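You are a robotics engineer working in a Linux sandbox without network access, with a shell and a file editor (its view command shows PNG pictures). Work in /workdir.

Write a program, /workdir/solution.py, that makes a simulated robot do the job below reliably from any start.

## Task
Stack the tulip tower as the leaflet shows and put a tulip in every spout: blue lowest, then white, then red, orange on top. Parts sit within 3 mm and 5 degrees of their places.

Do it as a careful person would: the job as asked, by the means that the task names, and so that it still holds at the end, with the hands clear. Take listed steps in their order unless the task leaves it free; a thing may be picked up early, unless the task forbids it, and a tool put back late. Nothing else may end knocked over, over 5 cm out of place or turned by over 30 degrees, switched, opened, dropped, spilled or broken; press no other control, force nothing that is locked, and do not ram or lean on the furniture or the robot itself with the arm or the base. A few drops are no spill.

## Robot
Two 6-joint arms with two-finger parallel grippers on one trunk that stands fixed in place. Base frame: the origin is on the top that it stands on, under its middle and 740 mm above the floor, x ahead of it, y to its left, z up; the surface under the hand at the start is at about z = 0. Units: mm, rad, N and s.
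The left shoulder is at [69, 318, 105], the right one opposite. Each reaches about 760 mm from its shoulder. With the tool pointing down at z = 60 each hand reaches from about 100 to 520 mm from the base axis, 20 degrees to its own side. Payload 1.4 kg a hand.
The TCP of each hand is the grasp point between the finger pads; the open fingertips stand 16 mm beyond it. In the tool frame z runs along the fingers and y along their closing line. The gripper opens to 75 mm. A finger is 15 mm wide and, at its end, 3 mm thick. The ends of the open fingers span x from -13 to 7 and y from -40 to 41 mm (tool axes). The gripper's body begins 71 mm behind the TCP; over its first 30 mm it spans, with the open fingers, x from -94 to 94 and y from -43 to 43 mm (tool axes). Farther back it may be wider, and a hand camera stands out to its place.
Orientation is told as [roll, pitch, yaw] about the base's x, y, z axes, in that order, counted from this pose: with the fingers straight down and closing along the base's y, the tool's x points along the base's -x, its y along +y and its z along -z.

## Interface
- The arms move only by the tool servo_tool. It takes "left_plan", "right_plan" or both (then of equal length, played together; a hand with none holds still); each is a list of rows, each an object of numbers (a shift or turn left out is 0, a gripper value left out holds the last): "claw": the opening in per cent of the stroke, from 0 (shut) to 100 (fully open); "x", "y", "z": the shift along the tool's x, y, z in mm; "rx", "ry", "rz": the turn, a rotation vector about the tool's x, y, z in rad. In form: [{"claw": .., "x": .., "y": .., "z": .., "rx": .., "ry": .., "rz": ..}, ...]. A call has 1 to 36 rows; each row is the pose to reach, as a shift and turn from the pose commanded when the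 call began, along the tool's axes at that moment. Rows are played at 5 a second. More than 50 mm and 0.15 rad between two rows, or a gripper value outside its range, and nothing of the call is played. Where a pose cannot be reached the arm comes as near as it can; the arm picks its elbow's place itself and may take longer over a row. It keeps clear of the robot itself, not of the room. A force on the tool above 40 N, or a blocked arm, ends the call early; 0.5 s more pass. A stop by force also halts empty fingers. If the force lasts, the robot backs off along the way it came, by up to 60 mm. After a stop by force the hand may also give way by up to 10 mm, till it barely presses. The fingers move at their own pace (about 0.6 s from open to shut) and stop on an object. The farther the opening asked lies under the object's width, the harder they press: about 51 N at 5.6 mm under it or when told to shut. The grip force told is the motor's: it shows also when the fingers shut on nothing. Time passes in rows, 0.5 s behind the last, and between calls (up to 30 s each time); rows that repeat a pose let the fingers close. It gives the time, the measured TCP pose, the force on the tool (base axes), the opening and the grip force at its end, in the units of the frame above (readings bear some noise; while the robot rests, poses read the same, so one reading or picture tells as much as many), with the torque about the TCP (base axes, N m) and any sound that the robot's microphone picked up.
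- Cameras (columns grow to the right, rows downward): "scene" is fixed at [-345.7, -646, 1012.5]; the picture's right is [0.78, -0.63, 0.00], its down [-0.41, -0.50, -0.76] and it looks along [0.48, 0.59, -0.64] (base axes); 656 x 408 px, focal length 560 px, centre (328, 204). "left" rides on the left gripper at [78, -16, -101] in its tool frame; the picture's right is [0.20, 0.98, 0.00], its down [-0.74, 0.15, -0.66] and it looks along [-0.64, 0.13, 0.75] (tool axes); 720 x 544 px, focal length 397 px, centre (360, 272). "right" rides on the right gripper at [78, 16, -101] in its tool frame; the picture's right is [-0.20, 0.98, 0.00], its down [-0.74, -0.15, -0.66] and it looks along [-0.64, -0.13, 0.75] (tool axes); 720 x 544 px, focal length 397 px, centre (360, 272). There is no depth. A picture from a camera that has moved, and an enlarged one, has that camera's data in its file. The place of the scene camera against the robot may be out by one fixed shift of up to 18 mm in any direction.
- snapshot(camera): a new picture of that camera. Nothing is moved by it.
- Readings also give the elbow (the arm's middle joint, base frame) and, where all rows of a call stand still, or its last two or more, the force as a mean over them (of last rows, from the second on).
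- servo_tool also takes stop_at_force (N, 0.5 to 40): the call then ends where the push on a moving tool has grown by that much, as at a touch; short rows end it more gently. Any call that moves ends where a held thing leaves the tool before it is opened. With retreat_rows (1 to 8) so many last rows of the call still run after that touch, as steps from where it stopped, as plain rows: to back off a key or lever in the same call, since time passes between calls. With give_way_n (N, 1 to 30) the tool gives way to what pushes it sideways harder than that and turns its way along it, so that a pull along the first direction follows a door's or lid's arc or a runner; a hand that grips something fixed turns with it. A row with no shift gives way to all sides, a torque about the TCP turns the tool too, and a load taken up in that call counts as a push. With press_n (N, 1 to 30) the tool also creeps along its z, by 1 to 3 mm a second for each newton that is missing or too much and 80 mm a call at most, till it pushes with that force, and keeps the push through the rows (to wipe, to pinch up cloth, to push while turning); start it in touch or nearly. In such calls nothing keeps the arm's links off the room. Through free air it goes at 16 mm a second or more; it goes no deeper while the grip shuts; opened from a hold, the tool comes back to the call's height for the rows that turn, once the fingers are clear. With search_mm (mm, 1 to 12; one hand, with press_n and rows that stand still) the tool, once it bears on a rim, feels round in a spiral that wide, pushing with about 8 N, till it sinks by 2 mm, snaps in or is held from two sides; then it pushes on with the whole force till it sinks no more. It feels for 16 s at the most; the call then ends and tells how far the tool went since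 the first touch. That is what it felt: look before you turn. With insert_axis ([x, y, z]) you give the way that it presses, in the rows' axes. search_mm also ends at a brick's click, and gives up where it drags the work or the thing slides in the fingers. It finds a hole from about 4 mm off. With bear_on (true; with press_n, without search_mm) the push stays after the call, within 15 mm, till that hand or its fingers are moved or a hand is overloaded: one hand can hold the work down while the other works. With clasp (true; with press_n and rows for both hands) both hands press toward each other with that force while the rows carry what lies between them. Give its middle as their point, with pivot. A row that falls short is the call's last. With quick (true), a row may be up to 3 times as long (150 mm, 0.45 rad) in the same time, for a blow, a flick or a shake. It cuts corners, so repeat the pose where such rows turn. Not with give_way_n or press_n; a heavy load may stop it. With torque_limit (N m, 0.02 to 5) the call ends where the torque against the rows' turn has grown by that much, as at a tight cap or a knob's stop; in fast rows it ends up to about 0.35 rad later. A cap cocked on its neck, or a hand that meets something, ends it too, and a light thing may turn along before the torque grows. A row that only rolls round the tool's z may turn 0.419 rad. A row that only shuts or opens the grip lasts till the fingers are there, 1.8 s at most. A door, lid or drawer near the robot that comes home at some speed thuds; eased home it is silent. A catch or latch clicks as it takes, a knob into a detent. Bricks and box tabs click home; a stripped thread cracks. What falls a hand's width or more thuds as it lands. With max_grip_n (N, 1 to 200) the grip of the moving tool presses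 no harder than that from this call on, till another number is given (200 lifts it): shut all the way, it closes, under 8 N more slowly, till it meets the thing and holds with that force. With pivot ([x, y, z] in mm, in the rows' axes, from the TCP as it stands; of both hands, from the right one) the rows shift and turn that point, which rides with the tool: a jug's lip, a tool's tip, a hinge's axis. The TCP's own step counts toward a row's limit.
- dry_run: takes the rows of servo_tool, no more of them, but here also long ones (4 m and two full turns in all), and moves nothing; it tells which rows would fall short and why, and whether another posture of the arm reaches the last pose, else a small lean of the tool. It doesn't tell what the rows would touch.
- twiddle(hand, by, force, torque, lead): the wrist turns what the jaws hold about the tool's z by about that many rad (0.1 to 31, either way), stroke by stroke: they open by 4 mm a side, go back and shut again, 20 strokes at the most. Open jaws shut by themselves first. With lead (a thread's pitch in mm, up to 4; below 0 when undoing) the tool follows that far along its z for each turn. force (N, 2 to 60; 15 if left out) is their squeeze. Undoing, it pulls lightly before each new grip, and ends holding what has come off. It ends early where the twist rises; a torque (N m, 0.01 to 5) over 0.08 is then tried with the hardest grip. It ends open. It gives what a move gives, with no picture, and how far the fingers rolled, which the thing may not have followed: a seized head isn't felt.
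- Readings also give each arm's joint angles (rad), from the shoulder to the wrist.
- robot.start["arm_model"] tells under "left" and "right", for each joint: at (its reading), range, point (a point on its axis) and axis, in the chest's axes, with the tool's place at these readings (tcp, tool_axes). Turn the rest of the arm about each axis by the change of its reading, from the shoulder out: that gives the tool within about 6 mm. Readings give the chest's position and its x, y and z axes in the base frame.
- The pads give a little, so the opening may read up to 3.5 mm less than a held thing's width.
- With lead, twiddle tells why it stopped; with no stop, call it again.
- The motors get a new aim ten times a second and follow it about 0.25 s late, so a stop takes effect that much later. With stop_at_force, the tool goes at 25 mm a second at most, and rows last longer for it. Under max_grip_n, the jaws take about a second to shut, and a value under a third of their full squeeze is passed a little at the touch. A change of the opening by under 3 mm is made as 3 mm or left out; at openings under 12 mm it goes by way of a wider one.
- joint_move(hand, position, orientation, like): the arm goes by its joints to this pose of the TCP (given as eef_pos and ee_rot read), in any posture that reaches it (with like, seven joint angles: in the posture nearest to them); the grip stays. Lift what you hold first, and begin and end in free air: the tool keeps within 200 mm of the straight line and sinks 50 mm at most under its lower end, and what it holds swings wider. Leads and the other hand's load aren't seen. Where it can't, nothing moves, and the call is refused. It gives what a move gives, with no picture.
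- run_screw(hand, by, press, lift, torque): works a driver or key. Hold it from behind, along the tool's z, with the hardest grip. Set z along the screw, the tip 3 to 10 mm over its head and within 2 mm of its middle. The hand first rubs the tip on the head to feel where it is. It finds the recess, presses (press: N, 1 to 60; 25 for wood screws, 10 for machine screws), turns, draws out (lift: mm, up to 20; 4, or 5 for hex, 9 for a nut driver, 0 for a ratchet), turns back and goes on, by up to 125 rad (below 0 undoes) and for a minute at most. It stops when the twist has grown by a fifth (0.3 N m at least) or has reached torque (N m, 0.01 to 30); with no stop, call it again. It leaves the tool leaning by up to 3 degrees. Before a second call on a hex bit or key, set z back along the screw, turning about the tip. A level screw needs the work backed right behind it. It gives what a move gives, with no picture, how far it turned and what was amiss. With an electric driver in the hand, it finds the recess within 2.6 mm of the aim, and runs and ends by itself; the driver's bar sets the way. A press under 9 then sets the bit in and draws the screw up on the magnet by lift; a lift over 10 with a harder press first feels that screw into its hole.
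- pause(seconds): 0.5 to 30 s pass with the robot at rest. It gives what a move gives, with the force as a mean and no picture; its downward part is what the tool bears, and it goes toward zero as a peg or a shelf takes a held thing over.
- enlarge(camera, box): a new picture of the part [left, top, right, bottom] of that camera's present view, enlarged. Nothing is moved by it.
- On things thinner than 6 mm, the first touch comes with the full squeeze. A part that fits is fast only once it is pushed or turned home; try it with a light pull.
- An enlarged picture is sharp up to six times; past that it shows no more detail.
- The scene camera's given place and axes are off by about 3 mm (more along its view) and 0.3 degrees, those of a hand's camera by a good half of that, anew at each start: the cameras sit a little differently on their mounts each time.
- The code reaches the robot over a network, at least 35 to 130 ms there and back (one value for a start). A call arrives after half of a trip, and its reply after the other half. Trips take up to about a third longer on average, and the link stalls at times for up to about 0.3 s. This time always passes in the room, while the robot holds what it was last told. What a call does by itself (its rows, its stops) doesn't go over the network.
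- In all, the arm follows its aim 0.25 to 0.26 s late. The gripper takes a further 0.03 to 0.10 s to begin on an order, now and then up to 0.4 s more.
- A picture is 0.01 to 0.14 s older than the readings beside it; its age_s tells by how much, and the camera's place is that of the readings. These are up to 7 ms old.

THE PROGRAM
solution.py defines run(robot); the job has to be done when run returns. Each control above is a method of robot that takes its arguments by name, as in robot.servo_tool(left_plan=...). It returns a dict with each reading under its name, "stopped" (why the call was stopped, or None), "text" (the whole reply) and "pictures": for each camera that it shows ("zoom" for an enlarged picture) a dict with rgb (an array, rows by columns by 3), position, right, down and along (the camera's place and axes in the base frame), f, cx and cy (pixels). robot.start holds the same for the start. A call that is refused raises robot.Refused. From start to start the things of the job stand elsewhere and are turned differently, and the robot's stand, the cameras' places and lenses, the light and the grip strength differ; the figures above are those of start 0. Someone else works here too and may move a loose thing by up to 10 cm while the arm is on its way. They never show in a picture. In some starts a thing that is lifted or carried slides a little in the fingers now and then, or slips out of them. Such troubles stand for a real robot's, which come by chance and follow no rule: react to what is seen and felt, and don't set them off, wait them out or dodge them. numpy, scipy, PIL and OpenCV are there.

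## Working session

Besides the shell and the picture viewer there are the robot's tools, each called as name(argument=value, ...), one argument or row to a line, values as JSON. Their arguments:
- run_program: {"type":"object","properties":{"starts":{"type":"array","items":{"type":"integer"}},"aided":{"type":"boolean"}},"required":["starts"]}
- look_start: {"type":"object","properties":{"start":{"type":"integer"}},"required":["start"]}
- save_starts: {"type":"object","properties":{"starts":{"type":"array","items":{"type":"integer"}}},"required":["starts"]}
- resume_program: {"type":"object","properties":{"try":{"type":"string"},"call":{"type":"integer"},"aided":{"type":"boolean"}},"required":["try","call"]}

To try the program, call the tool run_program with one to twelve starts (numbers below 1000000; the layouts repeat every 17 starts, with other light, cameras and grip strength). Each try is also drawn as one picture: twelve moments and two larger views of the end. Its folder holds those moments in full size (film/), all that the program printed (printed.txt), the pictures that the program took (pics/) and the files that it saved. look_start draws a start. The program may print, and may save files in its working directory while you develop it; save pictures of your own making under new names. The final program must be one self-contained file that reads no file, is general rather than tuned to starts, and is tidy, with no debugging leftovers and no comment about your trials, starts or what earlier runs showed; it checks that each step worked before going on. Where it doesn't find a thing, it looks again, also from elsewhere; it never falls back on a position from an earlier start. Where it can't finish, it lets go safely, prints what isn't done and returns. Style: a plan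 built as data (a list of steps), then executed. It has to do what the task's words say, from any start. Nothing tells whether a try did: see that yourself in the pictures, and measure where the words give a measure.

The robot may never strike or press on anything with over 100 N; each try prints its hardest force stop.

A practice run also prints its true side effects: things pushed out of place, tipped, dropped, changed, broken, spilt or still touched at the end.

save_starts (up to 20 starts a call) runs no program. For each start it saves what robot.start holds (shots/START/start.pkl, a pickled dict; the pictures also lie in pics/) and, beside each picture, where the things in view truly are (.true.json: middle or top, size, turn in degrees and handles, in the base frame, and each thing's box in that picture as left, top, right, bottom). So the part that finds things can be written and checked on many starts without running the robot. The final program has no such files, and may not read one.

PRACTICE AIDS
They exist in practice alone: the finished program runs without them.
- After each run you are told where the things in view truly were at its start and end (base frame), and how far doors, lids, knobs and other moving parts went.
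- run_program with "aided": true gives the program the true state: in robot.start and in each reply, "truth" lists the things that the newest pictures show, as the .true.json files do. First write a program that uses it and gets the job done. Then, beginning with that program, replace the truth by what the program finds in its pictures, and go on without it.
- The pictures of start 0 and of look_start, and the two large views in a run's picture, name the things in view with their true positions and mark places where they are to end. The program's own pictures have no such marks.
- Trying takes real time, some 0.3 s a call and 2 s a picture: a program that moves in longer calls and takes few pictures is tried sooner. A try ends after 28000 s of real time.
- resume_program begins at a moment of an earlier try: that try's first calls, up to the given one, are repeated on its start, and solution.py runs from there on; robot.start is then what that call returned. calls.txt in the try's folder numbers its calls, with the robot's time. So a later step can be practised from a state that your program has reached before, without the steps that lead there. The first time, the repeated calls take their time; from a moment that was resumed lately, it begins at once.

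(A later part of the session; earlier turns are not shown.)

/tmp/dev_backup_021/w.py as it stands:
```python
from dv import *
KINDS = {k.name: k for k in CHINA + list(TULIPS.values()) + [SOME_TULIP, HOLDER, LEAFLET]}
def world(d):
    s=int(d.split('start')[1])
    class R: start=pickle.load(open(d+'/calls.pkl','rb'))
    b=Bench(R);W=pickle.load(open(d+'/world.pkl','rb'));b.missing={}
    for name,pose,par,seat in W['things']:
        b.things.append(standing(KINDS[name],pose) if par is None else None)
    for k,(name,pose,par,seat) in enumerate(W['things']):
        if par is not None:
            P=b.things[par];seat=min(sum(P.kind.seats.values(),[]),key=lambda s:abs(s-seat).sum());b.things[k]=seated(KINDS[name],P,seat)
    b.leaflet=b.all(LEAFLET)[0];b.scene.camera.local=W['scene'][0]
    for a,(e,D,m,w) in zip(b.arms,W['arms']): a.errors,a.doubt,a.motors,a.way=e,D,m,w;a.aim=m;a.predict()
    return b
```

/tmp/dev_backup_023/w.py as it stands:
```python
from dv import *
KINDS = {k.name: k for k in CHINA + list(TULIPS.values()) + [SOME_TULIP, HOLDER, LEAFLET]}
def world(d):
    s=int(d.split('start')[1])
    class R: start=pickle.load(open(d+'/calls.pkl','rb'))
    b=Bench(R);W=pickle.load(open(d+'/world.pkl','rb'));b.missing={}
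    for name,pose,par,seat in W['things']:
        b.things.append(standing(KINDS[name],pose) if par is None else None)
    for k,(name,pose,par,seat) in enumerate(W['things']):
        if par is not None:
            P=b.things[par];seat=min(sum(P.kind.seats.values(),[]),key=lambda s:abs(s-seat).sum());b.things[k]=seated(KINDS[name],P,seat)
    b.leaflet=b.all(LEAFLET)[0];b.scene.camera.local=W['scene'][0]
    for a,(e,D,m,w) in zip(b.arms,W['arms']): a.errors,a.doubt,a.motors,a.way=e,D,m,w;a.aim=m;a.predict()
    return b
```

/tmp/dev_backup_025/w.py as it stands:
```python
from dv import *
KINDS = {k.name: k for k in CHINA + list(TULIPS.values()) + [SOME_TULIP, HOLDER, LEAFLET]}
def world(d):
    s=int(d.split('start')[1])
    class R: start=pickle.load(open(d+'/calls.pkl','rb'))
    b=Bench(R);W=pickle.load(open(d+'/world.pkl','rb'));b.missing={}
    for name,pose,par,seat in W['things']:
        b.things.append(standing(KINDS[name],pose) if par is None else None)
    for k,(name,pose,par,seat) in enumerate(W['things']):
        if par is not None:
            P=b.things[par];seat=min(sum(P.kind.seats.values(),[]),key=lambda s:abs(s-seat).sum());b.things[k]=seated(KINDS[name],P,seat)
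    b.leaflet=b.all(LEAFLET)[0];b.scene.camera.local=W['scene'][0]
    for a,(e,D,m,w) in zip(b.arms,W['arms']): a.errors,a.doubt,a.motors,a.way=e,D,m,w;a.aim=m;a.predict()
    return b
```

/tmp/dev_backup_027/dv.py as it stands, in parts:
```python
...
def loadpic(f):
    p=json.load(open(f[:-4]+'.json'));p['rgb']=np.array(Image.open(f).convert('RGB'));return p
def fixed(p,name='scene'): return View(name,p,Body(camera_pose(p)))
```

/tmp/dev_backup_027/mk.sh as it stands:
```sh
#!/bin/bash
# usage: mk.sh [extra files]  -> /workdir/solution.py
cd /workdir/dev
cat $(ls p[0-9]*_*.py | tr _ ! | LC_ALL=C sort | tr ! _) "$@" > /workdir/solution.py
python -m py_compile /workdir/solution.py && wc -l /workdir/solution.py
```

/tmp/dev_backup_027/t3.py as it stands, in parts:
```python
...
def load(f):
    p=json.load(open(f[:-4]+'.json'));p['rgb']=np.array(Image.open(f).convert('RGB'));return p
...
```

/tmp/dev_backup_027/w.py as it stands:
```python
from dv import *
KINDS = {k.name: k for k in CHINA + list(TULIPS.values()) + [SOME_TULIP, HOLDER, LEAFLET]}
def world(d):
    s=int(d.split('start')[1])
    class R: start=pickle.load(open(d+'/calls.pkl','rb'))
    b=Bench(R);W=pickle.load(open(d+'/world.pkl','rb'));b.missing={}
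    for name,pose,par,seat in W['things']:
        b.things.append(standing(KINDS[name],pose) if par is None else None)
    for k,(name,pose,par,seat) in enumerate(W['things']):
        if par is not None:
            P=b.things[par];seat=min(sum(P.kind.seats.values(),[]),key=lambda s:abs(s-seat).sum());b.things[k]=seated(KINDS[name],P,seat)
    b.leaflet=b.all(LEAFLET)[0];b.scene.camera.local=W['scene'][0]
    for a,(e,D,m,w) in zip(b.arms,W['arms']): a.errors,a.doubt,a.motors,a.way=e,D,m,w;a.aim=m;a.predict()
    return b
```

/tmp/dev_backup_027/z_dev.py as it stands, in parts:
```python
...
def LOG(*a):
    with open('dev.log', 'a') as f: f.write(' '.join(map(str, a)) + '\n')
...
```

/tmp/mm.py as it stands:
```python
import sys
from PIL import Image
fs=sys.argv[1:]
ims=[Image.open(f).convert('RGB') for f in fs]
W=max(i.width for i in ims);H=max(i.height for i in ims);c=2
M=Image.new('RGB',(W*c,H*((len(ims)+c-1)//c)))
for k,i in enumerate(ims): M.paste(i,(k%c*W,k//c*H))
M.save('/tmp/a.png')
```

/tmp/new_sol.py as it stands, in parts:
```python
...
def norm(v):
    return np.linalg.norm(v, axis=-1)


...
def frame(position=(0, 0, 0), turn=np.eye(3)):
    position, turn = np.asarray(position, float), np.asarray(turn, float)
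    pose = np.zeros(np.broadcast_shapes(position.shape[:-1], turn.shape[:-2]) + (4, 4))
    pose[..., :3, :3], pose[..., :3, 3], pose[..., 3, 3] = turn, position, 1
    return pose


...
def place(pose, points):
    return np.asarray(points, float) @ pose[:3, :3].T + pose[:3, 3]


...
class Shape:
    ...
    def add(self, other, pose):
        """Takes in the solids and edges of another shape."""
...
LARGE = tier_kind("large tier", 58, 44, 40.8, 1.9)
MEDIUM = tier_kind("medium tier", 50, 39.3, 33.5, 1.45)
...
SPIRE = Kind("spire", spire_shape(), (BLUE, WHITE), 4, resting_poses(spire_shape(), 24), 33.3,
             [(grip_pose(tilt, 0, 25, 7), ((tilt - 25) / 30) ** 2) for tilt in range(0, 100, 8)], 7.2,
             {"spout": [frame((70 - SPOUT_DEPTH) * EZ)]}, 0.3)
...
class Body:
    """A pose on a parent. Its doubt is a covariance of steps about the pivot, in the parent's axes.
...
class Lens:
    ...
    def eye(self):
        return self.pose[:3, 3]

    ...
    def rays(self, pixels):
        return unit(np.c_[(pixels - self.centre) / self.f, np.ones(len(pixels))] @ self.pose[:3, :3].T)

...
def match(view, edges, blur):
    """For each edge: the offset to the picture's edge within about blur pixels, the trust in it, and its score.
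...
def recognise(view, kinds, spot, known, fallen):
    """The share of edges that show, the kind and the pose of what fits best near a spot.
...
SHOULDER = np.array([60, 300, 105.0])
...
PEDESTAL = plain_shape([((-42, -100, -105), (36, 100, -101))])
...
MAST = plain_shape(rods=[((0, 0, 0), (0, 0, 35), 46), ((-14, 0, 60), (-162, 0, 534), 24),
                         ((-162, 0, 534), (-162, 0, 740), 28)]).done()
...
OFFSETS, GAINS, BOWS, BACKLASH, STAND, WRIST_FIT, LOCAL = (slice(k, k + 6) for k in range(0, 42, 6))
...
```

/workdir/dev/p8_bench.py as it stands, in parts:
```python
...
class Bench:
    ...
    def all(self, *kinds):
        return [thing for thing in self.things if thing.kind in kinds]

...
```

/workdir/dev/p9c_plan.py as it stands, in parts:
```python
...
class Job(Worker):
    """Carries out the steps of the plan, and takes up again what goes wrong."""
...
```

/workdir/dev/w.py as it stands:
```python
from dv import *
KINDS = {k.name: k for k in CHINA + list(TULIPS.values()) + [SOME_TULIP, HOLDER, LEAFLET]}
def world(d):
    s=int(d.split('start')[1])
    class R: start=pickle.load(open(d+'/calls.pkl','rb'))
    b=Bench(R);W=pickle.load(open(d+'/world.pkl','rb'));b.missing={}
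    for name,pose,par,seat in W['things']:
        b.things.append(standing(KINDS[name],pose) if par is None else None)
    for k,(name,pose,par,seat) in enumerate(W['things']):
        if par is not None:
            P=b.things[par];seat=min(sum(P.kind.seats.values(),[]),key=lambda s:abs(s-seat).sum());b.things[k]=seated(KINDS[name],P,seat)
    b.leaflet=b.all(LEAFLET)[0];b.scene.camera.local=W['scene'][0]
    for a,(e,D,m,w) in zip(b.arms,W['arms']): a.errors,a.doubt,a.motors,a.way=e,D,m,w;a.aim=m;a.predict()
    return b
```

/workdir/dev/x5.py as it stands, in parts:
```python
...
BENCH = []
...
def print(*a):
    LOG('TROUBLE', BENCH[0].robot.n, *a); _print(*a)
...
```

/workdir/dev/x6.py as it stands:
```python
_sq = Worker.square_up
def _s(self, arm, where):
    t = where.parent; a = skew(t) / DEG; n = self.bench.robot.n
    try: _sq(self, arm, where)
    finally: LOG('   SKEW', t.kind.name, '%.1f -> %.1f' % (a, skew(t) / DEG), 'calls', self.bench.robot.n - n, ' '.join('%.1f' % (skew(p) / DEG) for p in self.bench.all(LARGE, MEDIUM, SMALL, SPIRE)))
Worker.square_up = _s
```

```bash
cd /workdir/runs/035_start291; python /tmp/mm.py pics/114_left.png pics/117_left.png pics/128_scene.png pics/129_zoom.png; cd ../035_start297; ls pics/*.png | tr '\n' ' '; sed -n 75,128p /workdir/dev/p4b_finding.py
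```

```text
pics/000_left.png pics/000_right.png pics/000_scene.png pics/001_scene.png pics/002_zoom.png pics/003_zoom.png pics/004_zoom.png pics/005_zoom.png pics/007_zoom.png pics/008_zoom.png pics/009_zoom.png pics/010_zoom.png pics/011_zoom.png pics/026_scene.png pics/027_zoom.png pics/028_zoom.png pics/029_zoom.png pics/033_scene.png pics/034_zoom.png pics/035_zoom.png pics/036_zoom.png pics/041_left.png pics/045_left.png pics/049_left.png pics/053_right.png pics/057_right.png pics/061_right.png pics/066_left.png pics/067_zoom.png pics/071_left.png pics/072_zoom.png pics/076_left.png pics/077_zoom.png pics/082_left.png pics/083_zoom.png pics/088_left.png pics/089_zoom.png pics/094_left.png pics/095_zoom.png pics/100_left.png pics/101_zoom.png pics/107_left.png pics/108_zoom.png pics/114_left.png pics/116_left.png pics/118_left.png pics/125_left.png pics/126_zoom.png pics/127_zoom.png pics/130_left.png pics/131_zoom.png pics/132_zoom.png pics/134_left.png pics/135_zoom.png pics/136_zoom.png pics/140_left.png pics/141_zoom.png pics/142_zoom.png pics/147_left.png pics/149_left.png pics/151_left.png pics/157_left.png pics/158_zoom.png pics/159_zoom.png pics/161_left.png pics/162_zoom.png pics/163_zoom.png pics/172_left.png pics/173_zoom.png pics/174_zoom.png pics/178_left.png pics/179_zoom.png pics/180_zoom.png pics/184_left.png pics/187_left.png pics/189_left.png pics/194_left.png pics/195_zoom.png pics/196_zoom.png pics/199_left.png pics/200_zoom.png pics/201_zoom.png pics/203_left.png pics/204_zoom.png pics/205_zoom.png pics/209_left.png pics/210_zoom.png pics/211_zoom.png     for body in known:
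        for corners in body.shape.corners:
            points = place(body.pose, corners)
            if ((points - view.eye) @ view.pose[:3, 2]).min() > 5:
                cv2.fillConvexPoly(mask, cv2.convexHull(np.rint(view.project(points)).astype(np.int32)), 1)
    mask = cv2.dilate(mask, np.ones((5, 5), np.uint8))
    points = spots + EZ * (12 if kind.is_tulip else kind.shape.middle[2])
    points = points[view.shows(view.project(points))]
    pixels, covers = view.project(points), []
    for paint, share in itertools.product(kind.telltales, (0.4, 0.75)):
        half = share * kind.shape.reach * view.scale(points)[:, None]
        (x0, y0), (x1, y1) = (np.clip(np.rint(pixels + way * half), 0, view.size).astype(int).T for way in (-1, 1))
        total = cv2.integral(view.paint[paint] * (1 - mask))
        covers.append((total[y1, x1] - total[y0, x1] - total[y1, x0] + total[y0, x0]) / (4 * half[:, 0] ** 2))
    strength, found = np.exp(np.log(np.maximum(covers, 0.0005)).mean(0)), []
    while len(points) and strength.max() > 0.012 and len(found) < 8:
        found.append(points[strength.argmax()] * (1, 1, 0))
        strength = strength * (norm(points - points[strength.argmax()]) > max(0.8 * kind.shape.reach, 50))
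    return found


def guesses(view, kind, spot, rests):
    """Poses of a kind near a spot, each with how well it lies on the picture's paints."""
    for rest in rests:
        whole = 360 // kind.turns if abs(rest[2, 2]) > 0.99 else 360
        for yaw in np.arange(-30, 31, 10) if kind.shape is LEAFLET.shape else np.arange(0, whole, 15):
            pose = spin(EZ * yaw * DEG) @ rest
            middle = spot + place(pose, kind.shape.middle) * EZ
            pose = shifted(pose, middle - place(pose, kind.shape.middle))
            edges = Edges(view, kind.shape, pose, Solids([(kind.shape, pose)]), 110)
            if len(edges.points):
                shift, score = best_shifts(view, [edges], max(42, 0.55 * kind.shape.reach) * edges.scale)
                ray = view.rays(view.project(middle[None]) + shift)[0]
                if ray[2] < -0.1:
                    yield score, shifted(pose, view.eye + ray * (middle - view.eye)[2] / ray[2] - middle)


def recognise(view, kinds, spot, known, fallen):
    """The share of edges that show, the kind and the pose of what fits best near a spot.

    A pose that is partly hidden counts for less, as less speaks for it.
    """
    results, sight = [(0, None, None)], np.r_[unit(spot - view.eye), 0, 0, 0]
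    for kind in kinds:
        options = guesses(view, kind, spot, kind.rests if fallen else kind.rests[:1])
        for _, pose in sorted(options, key=lambda option: -option[0])[:4 if fallen else 3]:
            trial, thing = view.at(view.pose), standing(kind, pose, 0.06 * kind.shape.reach, 8)
            trial.camera.pivot, trial.camera.doubt = np.zeros(3), np.outer(sight, sight) * 12 ** 2 + spread(0.01, 0.001)
            fit = Fit([(trial, [thing])], known, Search((1,), (8, 6, 4, 3, 2, 2)))
            count, trust, _ = fit.tally()
            share = trust / (count + 5) * ramp(count, 20, 80)
            bare = trial.sees(place(thing.pose, kind.shape.vertices[::3]), solids_of(known)).mean()
            results.append((min(share, SEEN + (share - SEEN) * bare), kind, thing.pose))
    return max(results, key=lambda result: result[0])
```

View /tmp/a.png

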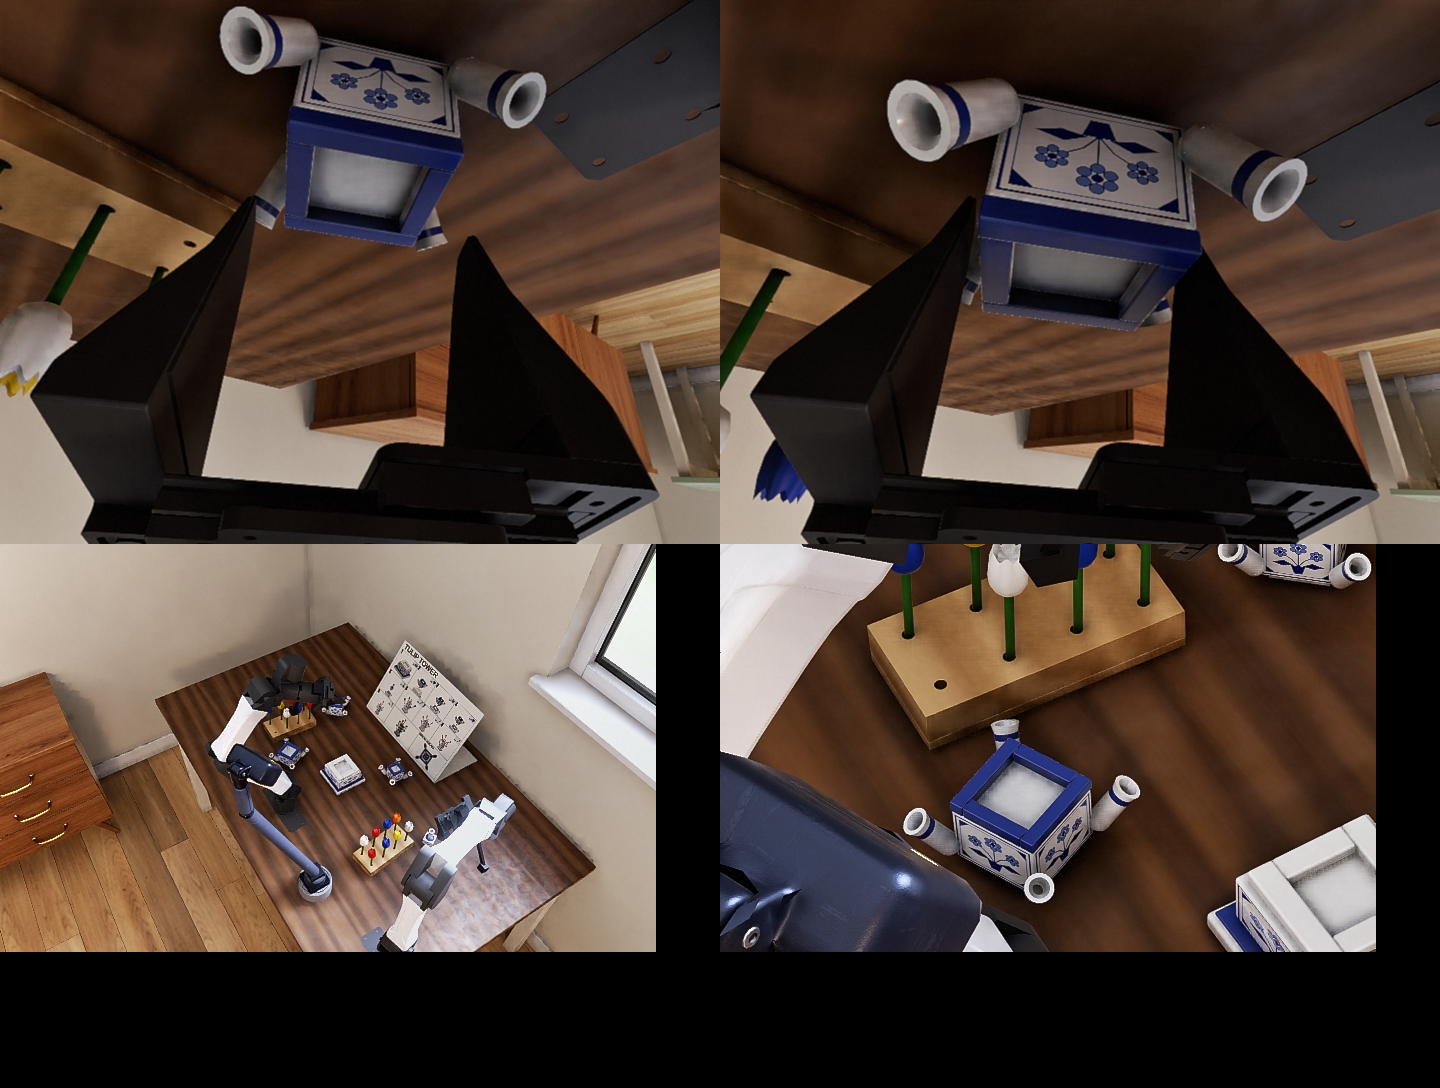

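```bash
cd /workdir/dev; cat > q3.py <<'EOF'
from w import *
p=loadpic('../runs/035_start291/pics/129_zoom.png');v=fixed(p)
for spot in [(170,459,0),(165,450,0),(150,450,0),(180,465,0),(165,480,0),(150,435,0)]:
    s,k,pose=recognise(v,[LARGE],np.array(spot,float),[],True)
    print(spot,round(s,2),pose[:3,3],pose[2,2],np.degrees(np.arctan2(pose[1,0],pose[0,0])))
print(v.eye, v.rays(np.array([[328,204.]])))
r=v.rays(np.array([[328,204.]]))[0];print(v.eye+r*(29-v.eye[2])/r[2])
EOF
python q3.py; cd ../runs/035_start297; python - <<'EOF'
from PIL import Image
fs=['001_scene','026_scene','027_zoom','028_zoom','029_zoom','033_scene','034_zoom','035_zoom','036_zoom','066_left','067_zoom','184_left']
M=Image.new('RGB',(480*3,330*4))
for k,f in enumerate(fs):
    i=Image.open('pics/'+f+'.png').convert('RGB');i.thumbnail((480,330));M.paste(i,(k%3*480,k//3*330))
M.save('/tmp/a.png')
EOF
```

```text
(170, 459, 0) 0.74 [156.81 444.24  -0.02] 0.999999945230318 25.13605529017606
(165, 450, 0) 0.74 [156.81 444.24  -0.01] 0.9999999430857145 25.13756946180133
(150, 450, 0) 0.74 [156.82 444.24  -0.01] 0.99999994444387 25.145575670631487
(180, 465, 0) 0.74 [156.78 444.22   0.  ] 0.9999999426245049 25.14462925579972
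(165, 480, 0) 0.74 [156.8  444.21  -0.  ] 0.9999999449603328 25.145025421764398
(150, 435, 0) 0.74 [156.82 444.26  -0.  ] 0.9999999434485174 25.145030877567056
[-360.1 -651.5 1562.1] [[ 0.28  0.57 -0.77]]
[196.33 484.64  29.  ]
```

View /tmp/a.png

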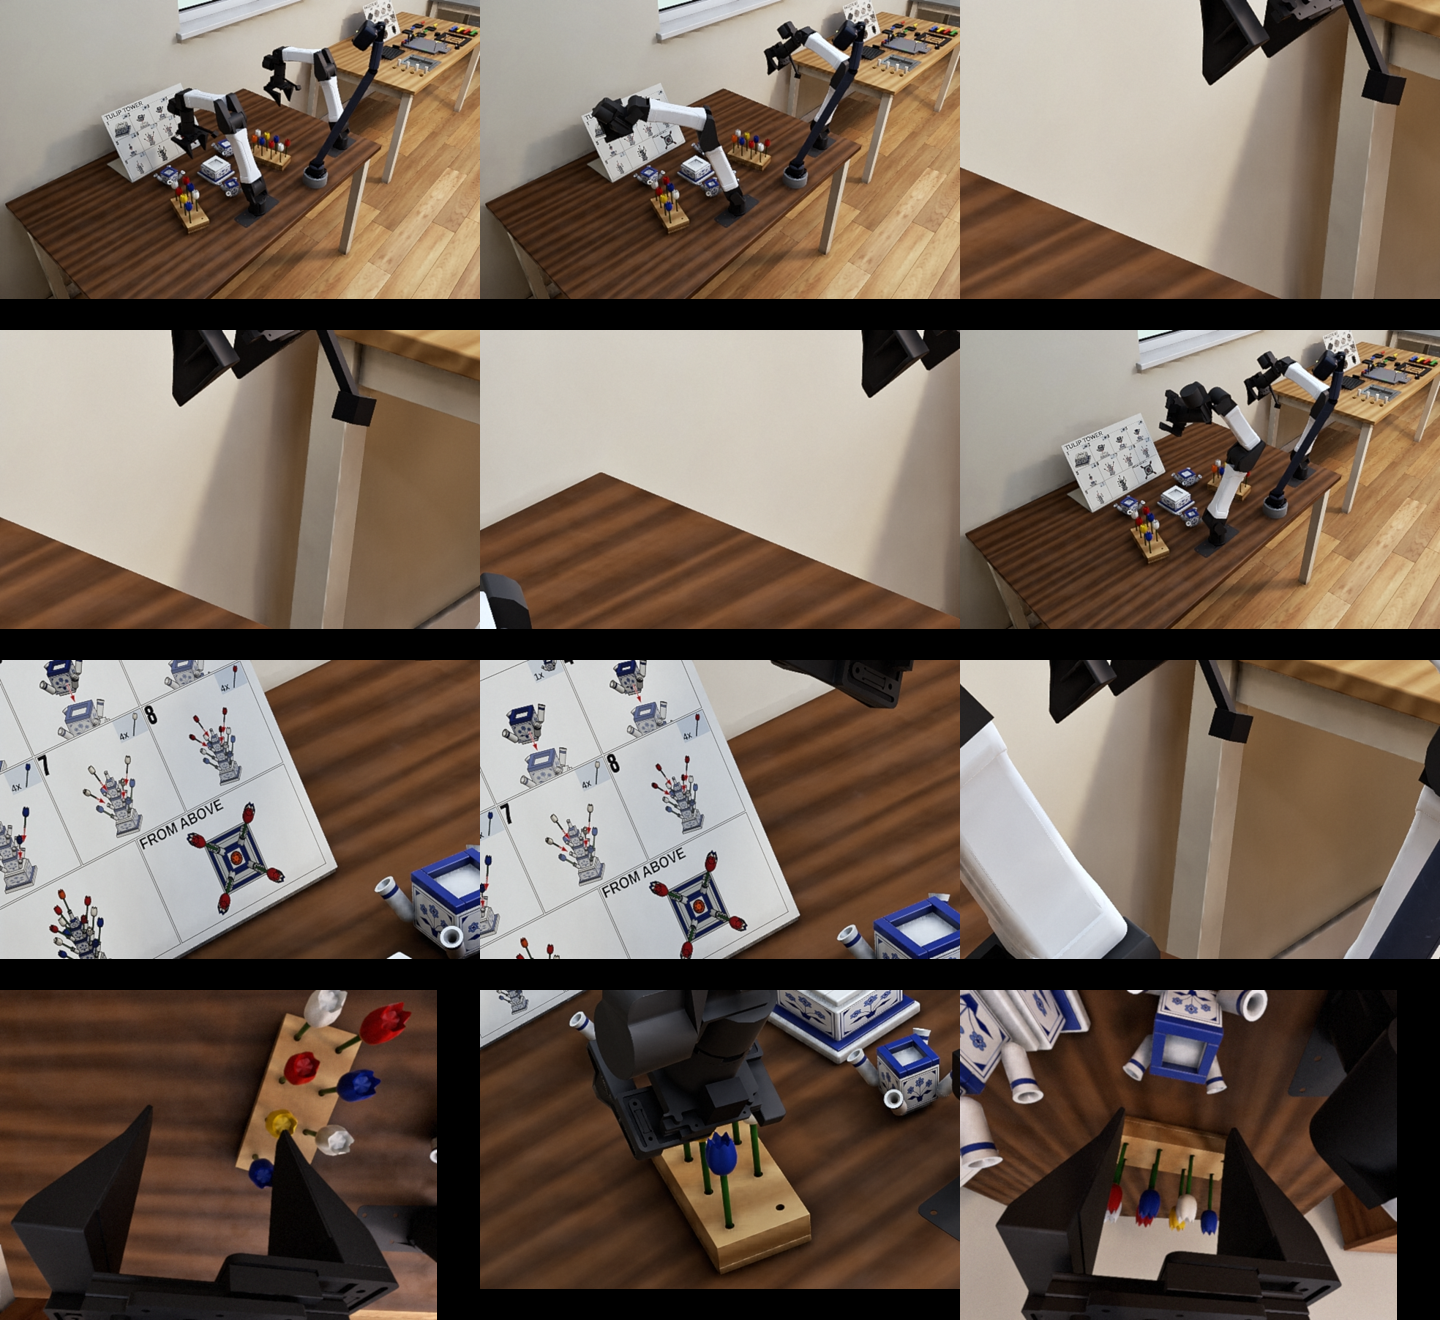

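```bash
cd /workdir/dev; cat > q3.py <<'EOF'
from w import *
def spot_of(v,z):
    r=v.rays(v.size[None]/2.)[0];return (v.eye+r*(z-v.eye[2])/r[2])*(1,1,0)
def tell(t,s,k,pose):
    print(t,round(s,2),*( (k.name,pose[:3,3],'up %.2f'%pose[2,2],np.degrees(np.arctan2(pose[1,0],pose[0,0])).round()) if k else ()))
for f in '001 002 003 004 005 007 008 009 010 011 027 028 029 034 035 036'.split():
    try: p=loadpic('../runs/035_start297/pics/%s_zoom.png'%f)
    except: continue
    v=fixed(p);sp=spot_of(v,35);print(f,sp,round(p['f']))
    if f>'033':
        s,k,pose=recognise(v,[SPIRE],sp,[],True);tell('  ',s,k,pose)
        if k: tell('  again',*recognise(v,[SPIRE],place(pose,k.shape.middle)*(1,1,0),[],True))
p=loadpic('../runs/035_start291/pics/129_zoom.png');v=fixed(p);sp=spot_of(v,29);print(sp)
for off in ((0,0,0),(-13,-15,0),(-6,-18,0)):
  known=[Body(frame(off),shape=MAST),Body(frame(np.add(off,SHOULDER)),shape=PEDESTAL)]
  s,k,pose=recognise(v,[LARGE],np.array((195,480,0.)),known,True);tell('291',s,k,pose)
  tell('  again',*recognise(v,[LARGE],place(pose,k.shape.middle)*(1,1,0),known,True))
EOF
python q3.py
```

```text
002 [313.74 476.03   0.  ] 2006
003 [251.62 -32.52   0.  ] 2310
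004 [237.23 305.53   0.  ] 2599
005 [431.56 423.68   0.  ] 3049
007 [417.44 125.46   0.  ] 3342
008 [196.96 315.35   0.  ] 3221
009 [ 663.42 -406.93    0.  ] 3342
010 [ 439.02 -603.1     0.  ] 3342
011 [ 345.93 -464.98    0.  ] 3363
027 [ 573.77 -541.57    0.  ] 3342
028 [ 513.14 -572.02    0.  ] 3342
029 [ 648.21 -421.07    0.  ] 3342
034 [616.32 165.26   0.  ] 3363
   0.24 spire [607.37 191.18  19.07] up -0.07 -50.0
  again 0.24 spire [607.3  191.22  19.04] up -0.07 -49.0
035 [661.81 106.26   0.  ] 3363
   0.11 spire [632.18 187.59  14.55] up 0.03 -128.0
  again 0.24 spire [607.05 191.31  19.17] up -0.06 -49.0
036 [ 439.02 -603.1     0.  ] 3342
   0.13 spire [ 425.59 -577.98   16.59] up 0.00 24.0
  again 0.14 spire [ 439.91 -600.81   16.62] up 0.00 24.0
[196.33 484.64   0.  ]
291 0.68 large tier [156.78 444.2   -0.01] up 1.00 25.0
  again 0.68 large tier [156.83 444.26  -0.02] up 1.00 25.0
291 0.74 large tier [156.77 444.21  -0.  ] up 1.00 25.0
  again 0.74 large tier [156.81 444.24  -0.  ] up 1.00 25.0
291 0.74 large tier [156.77 444.21  -0.  ] up 1.00 25.0
  again 0.74 large tier [156.81 444.25  -0.  ] up 1.00 25.0
```

```bash
cd /workdir/dev; cat > x9.py <<'EOF'


class Enough(BaseException): pass
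_print9, _run9, _carry9 = print, run, Job.carry
def _tell(b): LOG('THINGS', [(t.kind.name[:5], *np.round(t.pose[:3, 3]).astype(int).tolist(), round(t.pose[2, 2], 2)) for t in b.things if t.parent is None], [a.errors[STAND][:3] for a in b.arms], list(k.name for k in b.missing))
def print(*a):
    _print9(*a)
    if 'no arm' in str(a): _tell(BENCH[0]); raise Enough
def _k9(self, thing, *a):
    _tell(self.bench)
    if thing.kind is MEDIUM or any(t.pose[2, 2] < .9 for t in self.bench.all(SPIRE)): raise Enough
    _carry9(self, thing, *a)
Job.carry = _k9
def run(robot):
    try: _run9(robot)
    except Enough: pass
EOF
./mk.sh z_dev.py x5.py x6.py x9.py
```

```text
2441 /workdir/solution.py
```

run_program(
  starts=[291,297],
)

```text
start 291: the program ran to its end; ended at 194 s after 98 calls; force stops 0; side effects: none; picture: runs/036_start291/film.png
truly, at the start (base frame, mm): large tower tier middle [151.0, 444.0, 29.0], turned -150.0 degrees; medium tower tier middle [435.0, 570.0, 29.0], turned 47.0 degrees; small tower tier middle [438.0, 201.0, 29.0], turned -93.0 degrees; tower spire middle [383.0, -60.0, 35.0], turned -61.0 degrees; blue wooden tulip middle [183.0, 621.0, 66.0], turned -93.0 degrees; blue wooden tulip middle [263.0, 13.0, 66.0], turned -84.0 degrees; blue wooden tulip middle [273.0, 571.0, 66.0], turned -93.0 degrees; blue wooden tulip middle [222.0, -37.0, 66.0], turned -84.0 degrees; white wooden tulip middle [227.0, 573.0, 66.0], turned -93.0 degrees; white wooden tulip middle [171.0, 3.0, 66.0], turned -84.0 degrees; white wooden tulip middle [321.0, 615.0, 66.0], turned -93.0 degrees; white wooden tulip middle [313.0, -28.0, 66.0], turned -84.0 degrees; red wooden tulip middle [275.0, 617.0, 66.0], turned -93.0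 degrees; red wooden tulip middle [171.0, -43.0, 66.0], turned -84.0 degrees; red wooden tulip middle [217.0, 8.0, 66.0], turned -84.0 degrees; orange wooden tulip middle [303.0, 18.0, 66.0], turned -84.0 degrees
truly, at the end (base frame, mm): large tower tier middle [289.0, 301.0, 80.0], turned 90.0 degrees; medium tower tier middle [435.0, 570.0, 29.0], turned 47.0 degrees; small tower tier middle [438.0, 201.0, 29.0], turned -93.0 degrees; tower spire middle [383.0, -60.0, 35.0], turned -61.0 degrees; blue wooden tulip middle [183.0, 621.0, 66.0], turned -93.0 degrees; blue wooden tulip middle [263.0, 13.0, 66.0], turned -84.0 degrees; blue wooden tulip middle [273.0, 571.0, 66.0], turned -93.0 degrees; blue wooden tulip middle [222.0, -37.0, 66.0], turned -84.0 degrees; white wooden tulip middle [171.0, 3.0, 66.0], turned -84.0 degrees; white wooden tulip middle [321.0, 615.0, 66.0], turned -93.0 degrees; white wooden tulip middle [313.0, -28.0, 66.0], turned -84.0 degrees; red wooden tulip middle [275.0, 617.0, 66.0], turned -93.0 degrees; red wooden tulip middle [171.0, -43.0, 66.0], turned -84.0 degrees; red wooden tulip middle [319.0, 569.0, 66.0], turned -93.0 degrees; red wooden tulip middle [217.0, 8.0, 66.0], turned -84.0 degrees; orange wooden tulip middle [303.0, 18.0, 66.0], turned -84.0 degrees

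start 297: the program ran to its end; ended at 148 s after 77 calls; force stops 0; side effects: none; picture: runs/036_start297/film.png
truly, at the start (base frame, mm): large tower tier middle [414.0, 108.0, 29.0], turned 171.0 degrees; medium tower tier middle [441.0, 420.0, 29.0], turned -82.0 degrees; small tower tier middle [198.0, 298.0, 29.0], turned 164.0 degrees; blue wooden tulip middle [175.0, 540.0, 66.0], turned -109.0 degrees; blue wooden tulip middle [256.0, 45.0, 66.0], turned -79.0 degrees; blue wooden tulip middle [247.0, 467.0, 66.0], turned -109.0 degrees; blue wooden tulip middle [220.0, -9.0, 66.0], turned -79.0 degrees; white wooden tulip middle [203.0, 482.0, 66.0], turned -109.0 degrees; white wooden tulip middle [165.0, 27.0, 66.0], turned -79.0 degrees; white wooden tulip middle [305.0, 496.0, 66.0], turned -109.0 degrees; white wooden tulip middle [310.0, 9.0, 66.0], turned -79.0 degrees; red wooden tulip middle [262.0, 510.0, 66.0], turned -109.0 degrees; red wooden tulip middle [170.0, -19.0, 66.0], turned -79.0 degrees; red wooden tulip middle [291.0, 452.0, 66.0], turned -109.0 degrees; red wooden tulip middle [211.0, 36.0, 66.0], turned -79.0 degrees; orange wooden tulip middle [296.0, 54.0, 66.0], turned -79.0 degrees
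truly, at the end (base frame, mm): large tower tier middle [414.0, 108.0, 29.0], turned 171.0 degrees; medium tower tier middle [441.0, 420.0, 29.0], turned -82.0 degrees; small tower tier middle [198.0, 298.0, 29.0], turned 164.0 degrees; tower spire middle [172.0, 197.0, 35.0], turned -1.0 degrees; blue wooden tulip middle [175.0, 540.0, 66.0], turned -109.0 degrees; blue wooden tulip middle [256.0, 45.0, 66.0], turned -79.0 degrees; blue wooden tulip middle [247.0, 467.0, 66.0], turned -109.0 degrees; blue wooden tulip middle [220.0, -9.0, 66.0], turned -79.0 degrees; white wooden tulip middle [203.0, 482.0, 66.0], turned -109.0 degrees; white wooden tulip middle [165.0, 27.0, 66.0], turned -79.0 degrees; white wooden tulip middle [305.0, 496.0, 66.0], turned -109.0 degrees; white wooden tulip middle [310.0, 9.0, 66.0], turned -79.0 degrees; red wooden tulip middle [262.0, 510.0, 66.0], turned -109.0 degrees; red wooden tulip middle [170.0, -19.0, 66.0], turned -79.0 degrees; red wooden tulip middle [291.0, 452.0, 66.0], turned -109.0 degrees; red wooden tulip middle [211.0, 36.0, 66.0], turned -79.0 degrees
```

```bash
cd /workdir/runs; for s in 291 297; do echo == $s; grep -v "  fit" 036_start$s/dev.log | cut -c1-420; done; diff <(cut -d' ' -f4 035_start291/calls.txt) <(cut -d' ' -f4 036_start291/calls.txt) | head -5; head -45 035_start291/calls.txt | tr '\n' ';'; ls 035_start291/pics/*.png | xargs -n1 basename | tr '\n' ' '
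```

```text
== 291
  recognise scene [660. 225.] 0.41 ('leaflet', array([529. , 300.5,  -2.1]), 2) 0.2s
  recognise scene [600.5 300.6] 0.41 ('leaflet', array([528.5, 301.2,  -2.2]), 2) 0.2s
  recognise scene [ 660. -510.] 0.03 ('leaflet', array([ 570.9, -340.6,   -0.1]), 0) 0.2s
  recognise scene [660. 435.] 0.42 ('leaflet', array([529. , 302.4,  -2.1]), 2) 0.2s
  recognise scene [600.5 302.5] 0.41 ('leaflet', array([528. , 299.3,  -2. ]), 2) 0.2s
  recognise scene [225. 615.] 0.54 ('holder', array([236. , 578.8,  -0. ]), 0) 0.9s
  recognise scene [225. -30.] 0.61 ('holder', array([228.6, -22.6,  -0. ]), 0) 0.5s
  recognise scene [435. 195.] 0.70 ('small tier', array([424.1, 188.9,   0. ]), 0) 1.7s
  recognise scene [240. 255.] 0.59 ('plinth', array([276. , 286.7,  -0. ]), 0) 1.2s
  recognise scene [ 60. 450.] 0.09 ('large tier', array([ 42. , 445.1,  -0. ]), 0) 1.0s
  recognise scene [120. 465.] 0.42 ('large tier', array([138.3, 429.3,  -0. ]), 0) 1.0s
  recognise scene [138.3 429.2] 0.42 ('large tier', array([138.2, 429.5,  -0. ]), 0) 1.0s
  recognise scene [360. -90.] 0.58 ('spire', array([370.5, -69.9,  -0. ]), 0) 0.8s
  recognise scene [120. 465.] 0.42 ('large tier', array([138.3, 429.3,  -0. ]), 0) 0.8s
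  recognise scene [138.3 429.2] 0.42 ('large tier', array([138.2, 429.5,  -0. ]), 0) 0.7s
  recognise scene [ 60. 510.] 0.07 ('large tier', array([ 25.3, 482.5,   0. ]), 0) 0.6s
  recognise scene [165. 495.] 0.30 ('medium tier', array([133.7, 431.2,  -0.1]), 0) 0.7s
  recognise scene [133.7 431.1] 0.42 ('large tier', array([138.2, 429.5,  -0. ]), 0) 0.7s
  recognise scene [105. 480.] 0.28 ('medium tier', array([133.5, 431.3,  -0.1]), 0) 0.4s
  recognise scene [133.5 431.3] 0.29 ('medium tier', array([133.1, 429.7,  -0. ]), 0) 0.4s
  recognise scene [ 495. -345.] 0.09 ('medium tier', array([ 510.7, -304.6,    0. ]), 0) 0.4s
  recognise scene [ 555. -345.] 0.06 ('medium tier', array([ 529.3, -309.4,    0. ]), 0) 0.3s
READ 14 calls ['blu', 'yel', 'red', 'whi', 'whi', 'blu', 'red']
READ 12 calls ['whi', 'red', 'blu', 'ora', 'red', 'blu', 'yel', 'whi']
THINGS [('leafl', 523, 299, 1, np.float64(1.0)), ('holde', 234, 580, 0, np.float64(1.0)), ('holde', 227, -26, 0, np.float64(1.0)), ('small', 424, 188, 0, np.float64(1.0)), ('plint', 275, 285, 0, np.float64(1.0)), ('spire', 369, -72, 0, np.float64(1.0)), ('large', 136, 428, 0, np.float64(1.0)), ('mediu', 135, 429, 0, np.float64(1.0))] [array([-11.9, -19.7,  -1.4]), array([-17. , -13.4,  -1.3])] []
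ITEM large tier left 20 2+0 plinth call 68 cpu 58 real 214
   misfit [ 1.3 27.5  0.3]
   misfit [ 0.7 14.1  0.2]
   misfit [1.2 0.  0.2]
   after arm large tier [ 0.7 -0.3  0.3]
THINGS [('leafl', 523, 299, 1, np.float64(1.0)), ('holde', 233, 582, 0, np.float64(1.0)), ('holde', 225, -26, 0, np.float64(1.0)), ('small', 423, 187, 0, np.float64(1.0)), ('plint', 275, 285, 0, np.float64(1.0)), ('spire', 369, -72, 0, np.float64(1.0)), ('mediu', 140, 428, 0, np.float64(1.0))] [array([-12.5, -20. ,  -1.1]), array([-16.9, -14.2,  -1.4])] []
END cpu 74 real 307
== 297
  recognise scene [660. 405.] 0.31 ('leaflet', array([538.9, 455.1,  -5.1]), 3) 0.2s
  recognise scene [608.3 454.6] 0.32 ('leaflet', array([539.2, 455.4,  -5. ]), 3) 0.2s
  recognise scene [660. 615.] 0.28 ('leaflet', array([540.1, 458.5,  -5.1]), 3) 0.2s
  recognise scene [609.7 456.8] 0.31 ('leaflet', array([539.6, 450.1,  -5.4]), 3) 0.2s
  recognise scene [480. 510.] 0.31 ('leaflet', array([540.3, 449.4,  -5.1]), 3) 0.2s
  recognise scene [609.1 449.3] 0.32 ('leaflet', array([539. , 453.4,  -4.9]), 3) 0.2s
  recognise scene [285. 495.] 0.66 ('holder', array([215.8, 517.6,  -0. ]), 0) 1.0s
  recognise scene [225.   0.] 0.55 ('holder', array([221.8,  46.5,  -0. ]), 0) 0.5s
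  recognise scene [240. 300.] 0.61 ('plinth', array([323.6, 275.1,  -0. ]), 0) 1.4s
  recognise scene [435. 420.] 0.72 ('medium tier', array([422.2, 442.8,  -0. ]), 0) 1.3s
  recognise scene [420. 120.] 0.51 ('large tier', array([395.2, 135.6,  -0. ]), 0) 0.9s
  recognise scene [195. 315.] 0.56 ('small tier', array([183.4, 322.4,  -0. ]), 0) 0.6s
  recognise scene [ 660. -405.] 0.09 ('spire', array([ 656.4, -419.1,    0. ]), 0) 0.3s
  recognise scene [ 435. -600.] 0.10 ('spire', array([ 455.6, -625.5,   -0. ]), 0) 0.3s
  recognise scene [ 345. -465.] 0.11 ('spire', array([ 325.5, -420.6,   -0.1]), 0) 0.3s
  recognise scene [ 570. -540.] 0.06 ('spire', array([ 627.4, -598.9,   70. ]), 180) 0.4s
  recognise scene [ 645. -420.] 0.08 ('spire', array([ 654.4, -400.2,   17.2]), 90) 0.6s
  recognise scene [ 510. -570.] 0.00 ('spire', array([ 491.7, -569.1,   -0. ]), 0) 0.5s
  recognise scene [615. 165.] 0.26 ('spire', array([586.6, 181.1,  15.9]), 90) 0.5s
  recognise scene [596.2 214.8] 0.28 ('spire', array([539.5, 233.7,  70. ]), 180) 0.5s
  recognise scene [660. 105.] 0.15 ('spire', array([609.1, 179.3,  -0.3]), 0) 0.5s
  recognise scene [609.1 179.3] 0.24 ('spire', array([564.5, 180.6,  18.3]), 90) 0.5s
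  recognise scene [ 435. -600.] 0.13 ('spire', array([ 426.7, -579.5,   16.6]), 90) 0.5s
READ 16 calls ['blu', 'yel', 'red', 'whi', 'whi', 'blu', 'red']
READ 13 calls ['whi', 'yel', 'blu', 'red', 'ora', 'blu', 'red', 'whi']
THINGS [('leafl', 552, 443, -6, np.float64(1.0)), ('holde', 224, 511, 0, np.float64(1.0)), ('holde', 229, 35, 0, np.float64(1.0)), ('plint', 333, 266, 0, np.float64(1.0)), ('mediu', 433, 435, 0, np.float64(1.0)), ('large', 407, 124, 0, np.float64(1.0)), ('small', 193, 313, 0, np.float64(1.0)), ('spire', 552, 226, 70, np.float64(-1.0))] [array([-5.1, 19.9, -2.3]), array([-11.9,  16.6,  -1.9])] []
END cpu 60 real 224
32,33d31
< snapshot
< dry_run
46a45
> servo_tool
1 0.9 s snapshot;2 2.4 s enlarge;3 3.8 s enlarge;4 4.7 s enlarge;5 7.0 s enlarge;6 8.7 s enlarge;7 10.2 s enlarge;8 13.2 s enlarge;9 14.3 s enlarge;10 16.5 s enlarge;11 17.4 s enlarge;12 19.5 s enlarge;13 20.7 s enlarge;14 21.3 s enlarge;15 22.8 s joint_move;16 23.9 s pause;17 26.5 s servo_tool;18 29.1 s servo_tool;19 29.9 s joint_move;20 31.0 s pause;21 33.6 s servo_tool;22 36.2 s servo_tool;23 38.0 s dry_run;24 44.2 s servo_tool;25 44.3 s snapshot;26 48.9 s dry_run;27 54.5 s servo_tool;28 56.7 s servo_tool;29 56.8 s snapshot;30 61.0 s dry_run;31 68.0 s servo_tool;32 68.1 s snapshot;33 72.5 s dry_run;34 79.2 s servo_tool;35 79.2 s snapshot;36 84.8 s dry_run;37 89.4 s servo_tool;38 89.5 s snapshot;39 94.2 s dry_run;40 98.0 s servo_tool;41 98.1 s snapshot;42 102.6 s dry_run;43 106.6 s servo_tool;44 106.7 s snapshot;45 110.9 s dry_run;000_left.png 000_right.png 000_scene.png 001_scene.png 002_zoom.png 003_zoom.png 004_zoom.png 005_zoom.png 007_zoom.png 008_zoom.png 009_zoom.png 011_zoom.png 012_zoom.png 013_zoom.png 014_zoom.png 016_zoom.png 017_zoom.png 031_left.png 036_left.png 041_left.png 045_left.png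 049_right.png 053_right.png 057_right.png 061_right.png 067_left.png 068_zoom.png 072_left.png 073_zoom.png 078_left.png 079_zoom.png 083_right.png 084_zoom.png 088_right.png 089_zoom.png 093_right.png 094_zoom.png 099_right.png 100_zoom.png 104_right.png 105_zoom.png 112_left.png 114_left.png 117_left.png 128_scene.png 129_zoom.png 
```

```bash
cd /workdir/dev; cat > q4.py <<'EOF'
import glob,pickle,re,numpy as np,collections
lay=collections.defaultdict(lambda:collections.defaultdict(list))
for f in glob.glob('../runs/0[2-3]*/world.pkl'):
    s=int(f.split('start')[1].split('/')[0]);W=pickle.load(open(f,'rb'));off=(W['arms'][0][0][24:26]+W['arms'][1][0][24:26])/2
    for n,p,par,_ in W['things']:
        if par is None: lay[s%17][n+('LR'[int(p[1,3]<lay_mid)] if n=='holder' and (lay_mid:=np.mean([q[1,3] for m,q,_,_ in W['things'] if m=='holder'])) is not None else '')].append(p[:2,3]-off)
med={k:{n:np.median(v,0) for n,v in d.items()} for k,d in lay.items()}
rows=[]
for f in sorted(glob.glob('../runs/0[2-3]*/dev.log')):
    if f[8:11]<'024': continue
    s=int(f.split('start')[1].split('/')[0])
    try: W=pickle.load(open(f.replace('dev.log','world.pkl'),'rb'))
    except: continue
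    off=(W['arms'][0][0][24:26]+W['arms'][1][0][24:26])/2
    for l in open(f):
        if l.startswith('ITEM'): break
        m=re.match(r"\s+recognise (\w+) \[.*?\] ([\d.]+) \('([\w ]+)', array\(\[(.*?)\]\), (\d+)\)",l)
        if not m: continue
        p=np.array([float(x) for x in m[4].split(',')]);n=m[3]
        e=min(np.linalg.norm(p[:2]-off-v) for k,v in med[s%17].items() if k.startswith(n))
        rows.append((f[8:-8],m[1],n,float(m[2]),e,int(m[5])))
pickle.dump(rows,open('/tmp/rows.pkl','wb'))
bins=np.r_[0.2,0.24,0.27,0.3,0.33,0.36,0.39,0.42,0.45,0.5,0.6,1]
print(' '*30,bins)
for n in ['leaflet','holder','plinth','large tier','medium tier','small tier','spire']:
  for cam in ('scene','hand'):
    for ok in (1,0):
        v=[r[3] for r in rows if r[2]==n and (r[1]=='scene')==(cam=='scene') and (r[4]<(40 if n=='leaflet' else 25) and r[5]<10)==ok]
        if v: print('%-12s %-5s %-5s'%(n,cam,'true' if ok else 'FALSE'),'     ',''.join('%5d'%x for x in np.histogram(v,bins)[0]))
for r in rows:
    if r[3]>=.33 and not(r[4]<(40 if r[2]=='leaflet' else 25) and r[5]<10): print(r[0],r[1],r[2],r[3],round(r[4]),r[5])
EOF
python q4.py
```

```text
                               [0.2  0.24 0.27 0.3  0.33 0.36 0.39 0.42 0.45 0.5  0.6  1.  ]
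leaflet      scene true            1    0    2    6    1   15    5   23    8   33   19
leaflet      scene FALSE          12    4    9   16    0    6    0    0    0    0    0
holder       scene true            0    0    0    4    8    5    0   30   21   57   59
holder       scene FALSE           1    2    1    1    2    1    1    7    0    0    1
plinth       scene true            0    0    0   17    0   37    8   35    1   27   32
plinth       scene FALSE           3    1    0    0    0    0    0    0    0    0    0
large tier   scene true            0    0    0    4    2   15   15   19    1    8   49
large tier   scene FALSE           2    1    1    0    0    0    0    0    0    0    0
large tier   hand  true            0    0    0    0    0    0    0    0    1    0    0
medium tier  scene true            0    0    0    0    8    9    6    9    8    5   58
medium tier  scene FALSE           2    1    2    1    0    1    0    0    0    1    0
small tier   scene true            0    0    0    0    4    6    0    2    1    9   56
small tier   scene FALSE           0    0    0    0    0    2    0    0    0    1    4
spire        scene true            0    0    0    0    0    4    4   13    6   19   41
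spire        scene FALSE           9   14    2    1    0    0    0    0    0    0    0
025_start104 scene leaflet 0.36 53 0
026_start211 scene small tier 0.67 6 47
027_start212 scene holder 0.37 34 0
027_start228 scene holder 0.33 50 0
027_start228 scene holder 0.33 50 0
027_start228 scene small tier 0.7 5 47
028_start223 scene medium tier 0.36 310 0
028_start223 scene medium tier 0.53 312 0
029_start230 scene holder 0.64 60 0
029_start236 scene leaflet 0.37 64 1
029_start236 scene leaflet 0.37 58 1
029_start236 scene holder 0.42 60 0
029_start236 scene holder 0.4 63 0
030_start245 scene leaflet 0.38 76 1
030_start245 scene small tier 0.59 6 47
032_start257 scene leaflet 0.36 48 0
032_start262 scene small tier 0.37 336 0
032_start262 scene small tier 0.78 2 47
033_start257 scene leaflet 0.36 48 0
033_start262 scene small tier 0.37 333 0
033_start262 scene small tier 0.78 9 47
033_start278 scene holder 0.43 28 0
033_start278 scene holder 0.43 27 0
033_start278 scene holder 0.43 30 0
033_start278 scene holder 0.44 28 0
033_start278 scene holder 0.42 26 0
033_start278 scene holder 0.42 27 0
```

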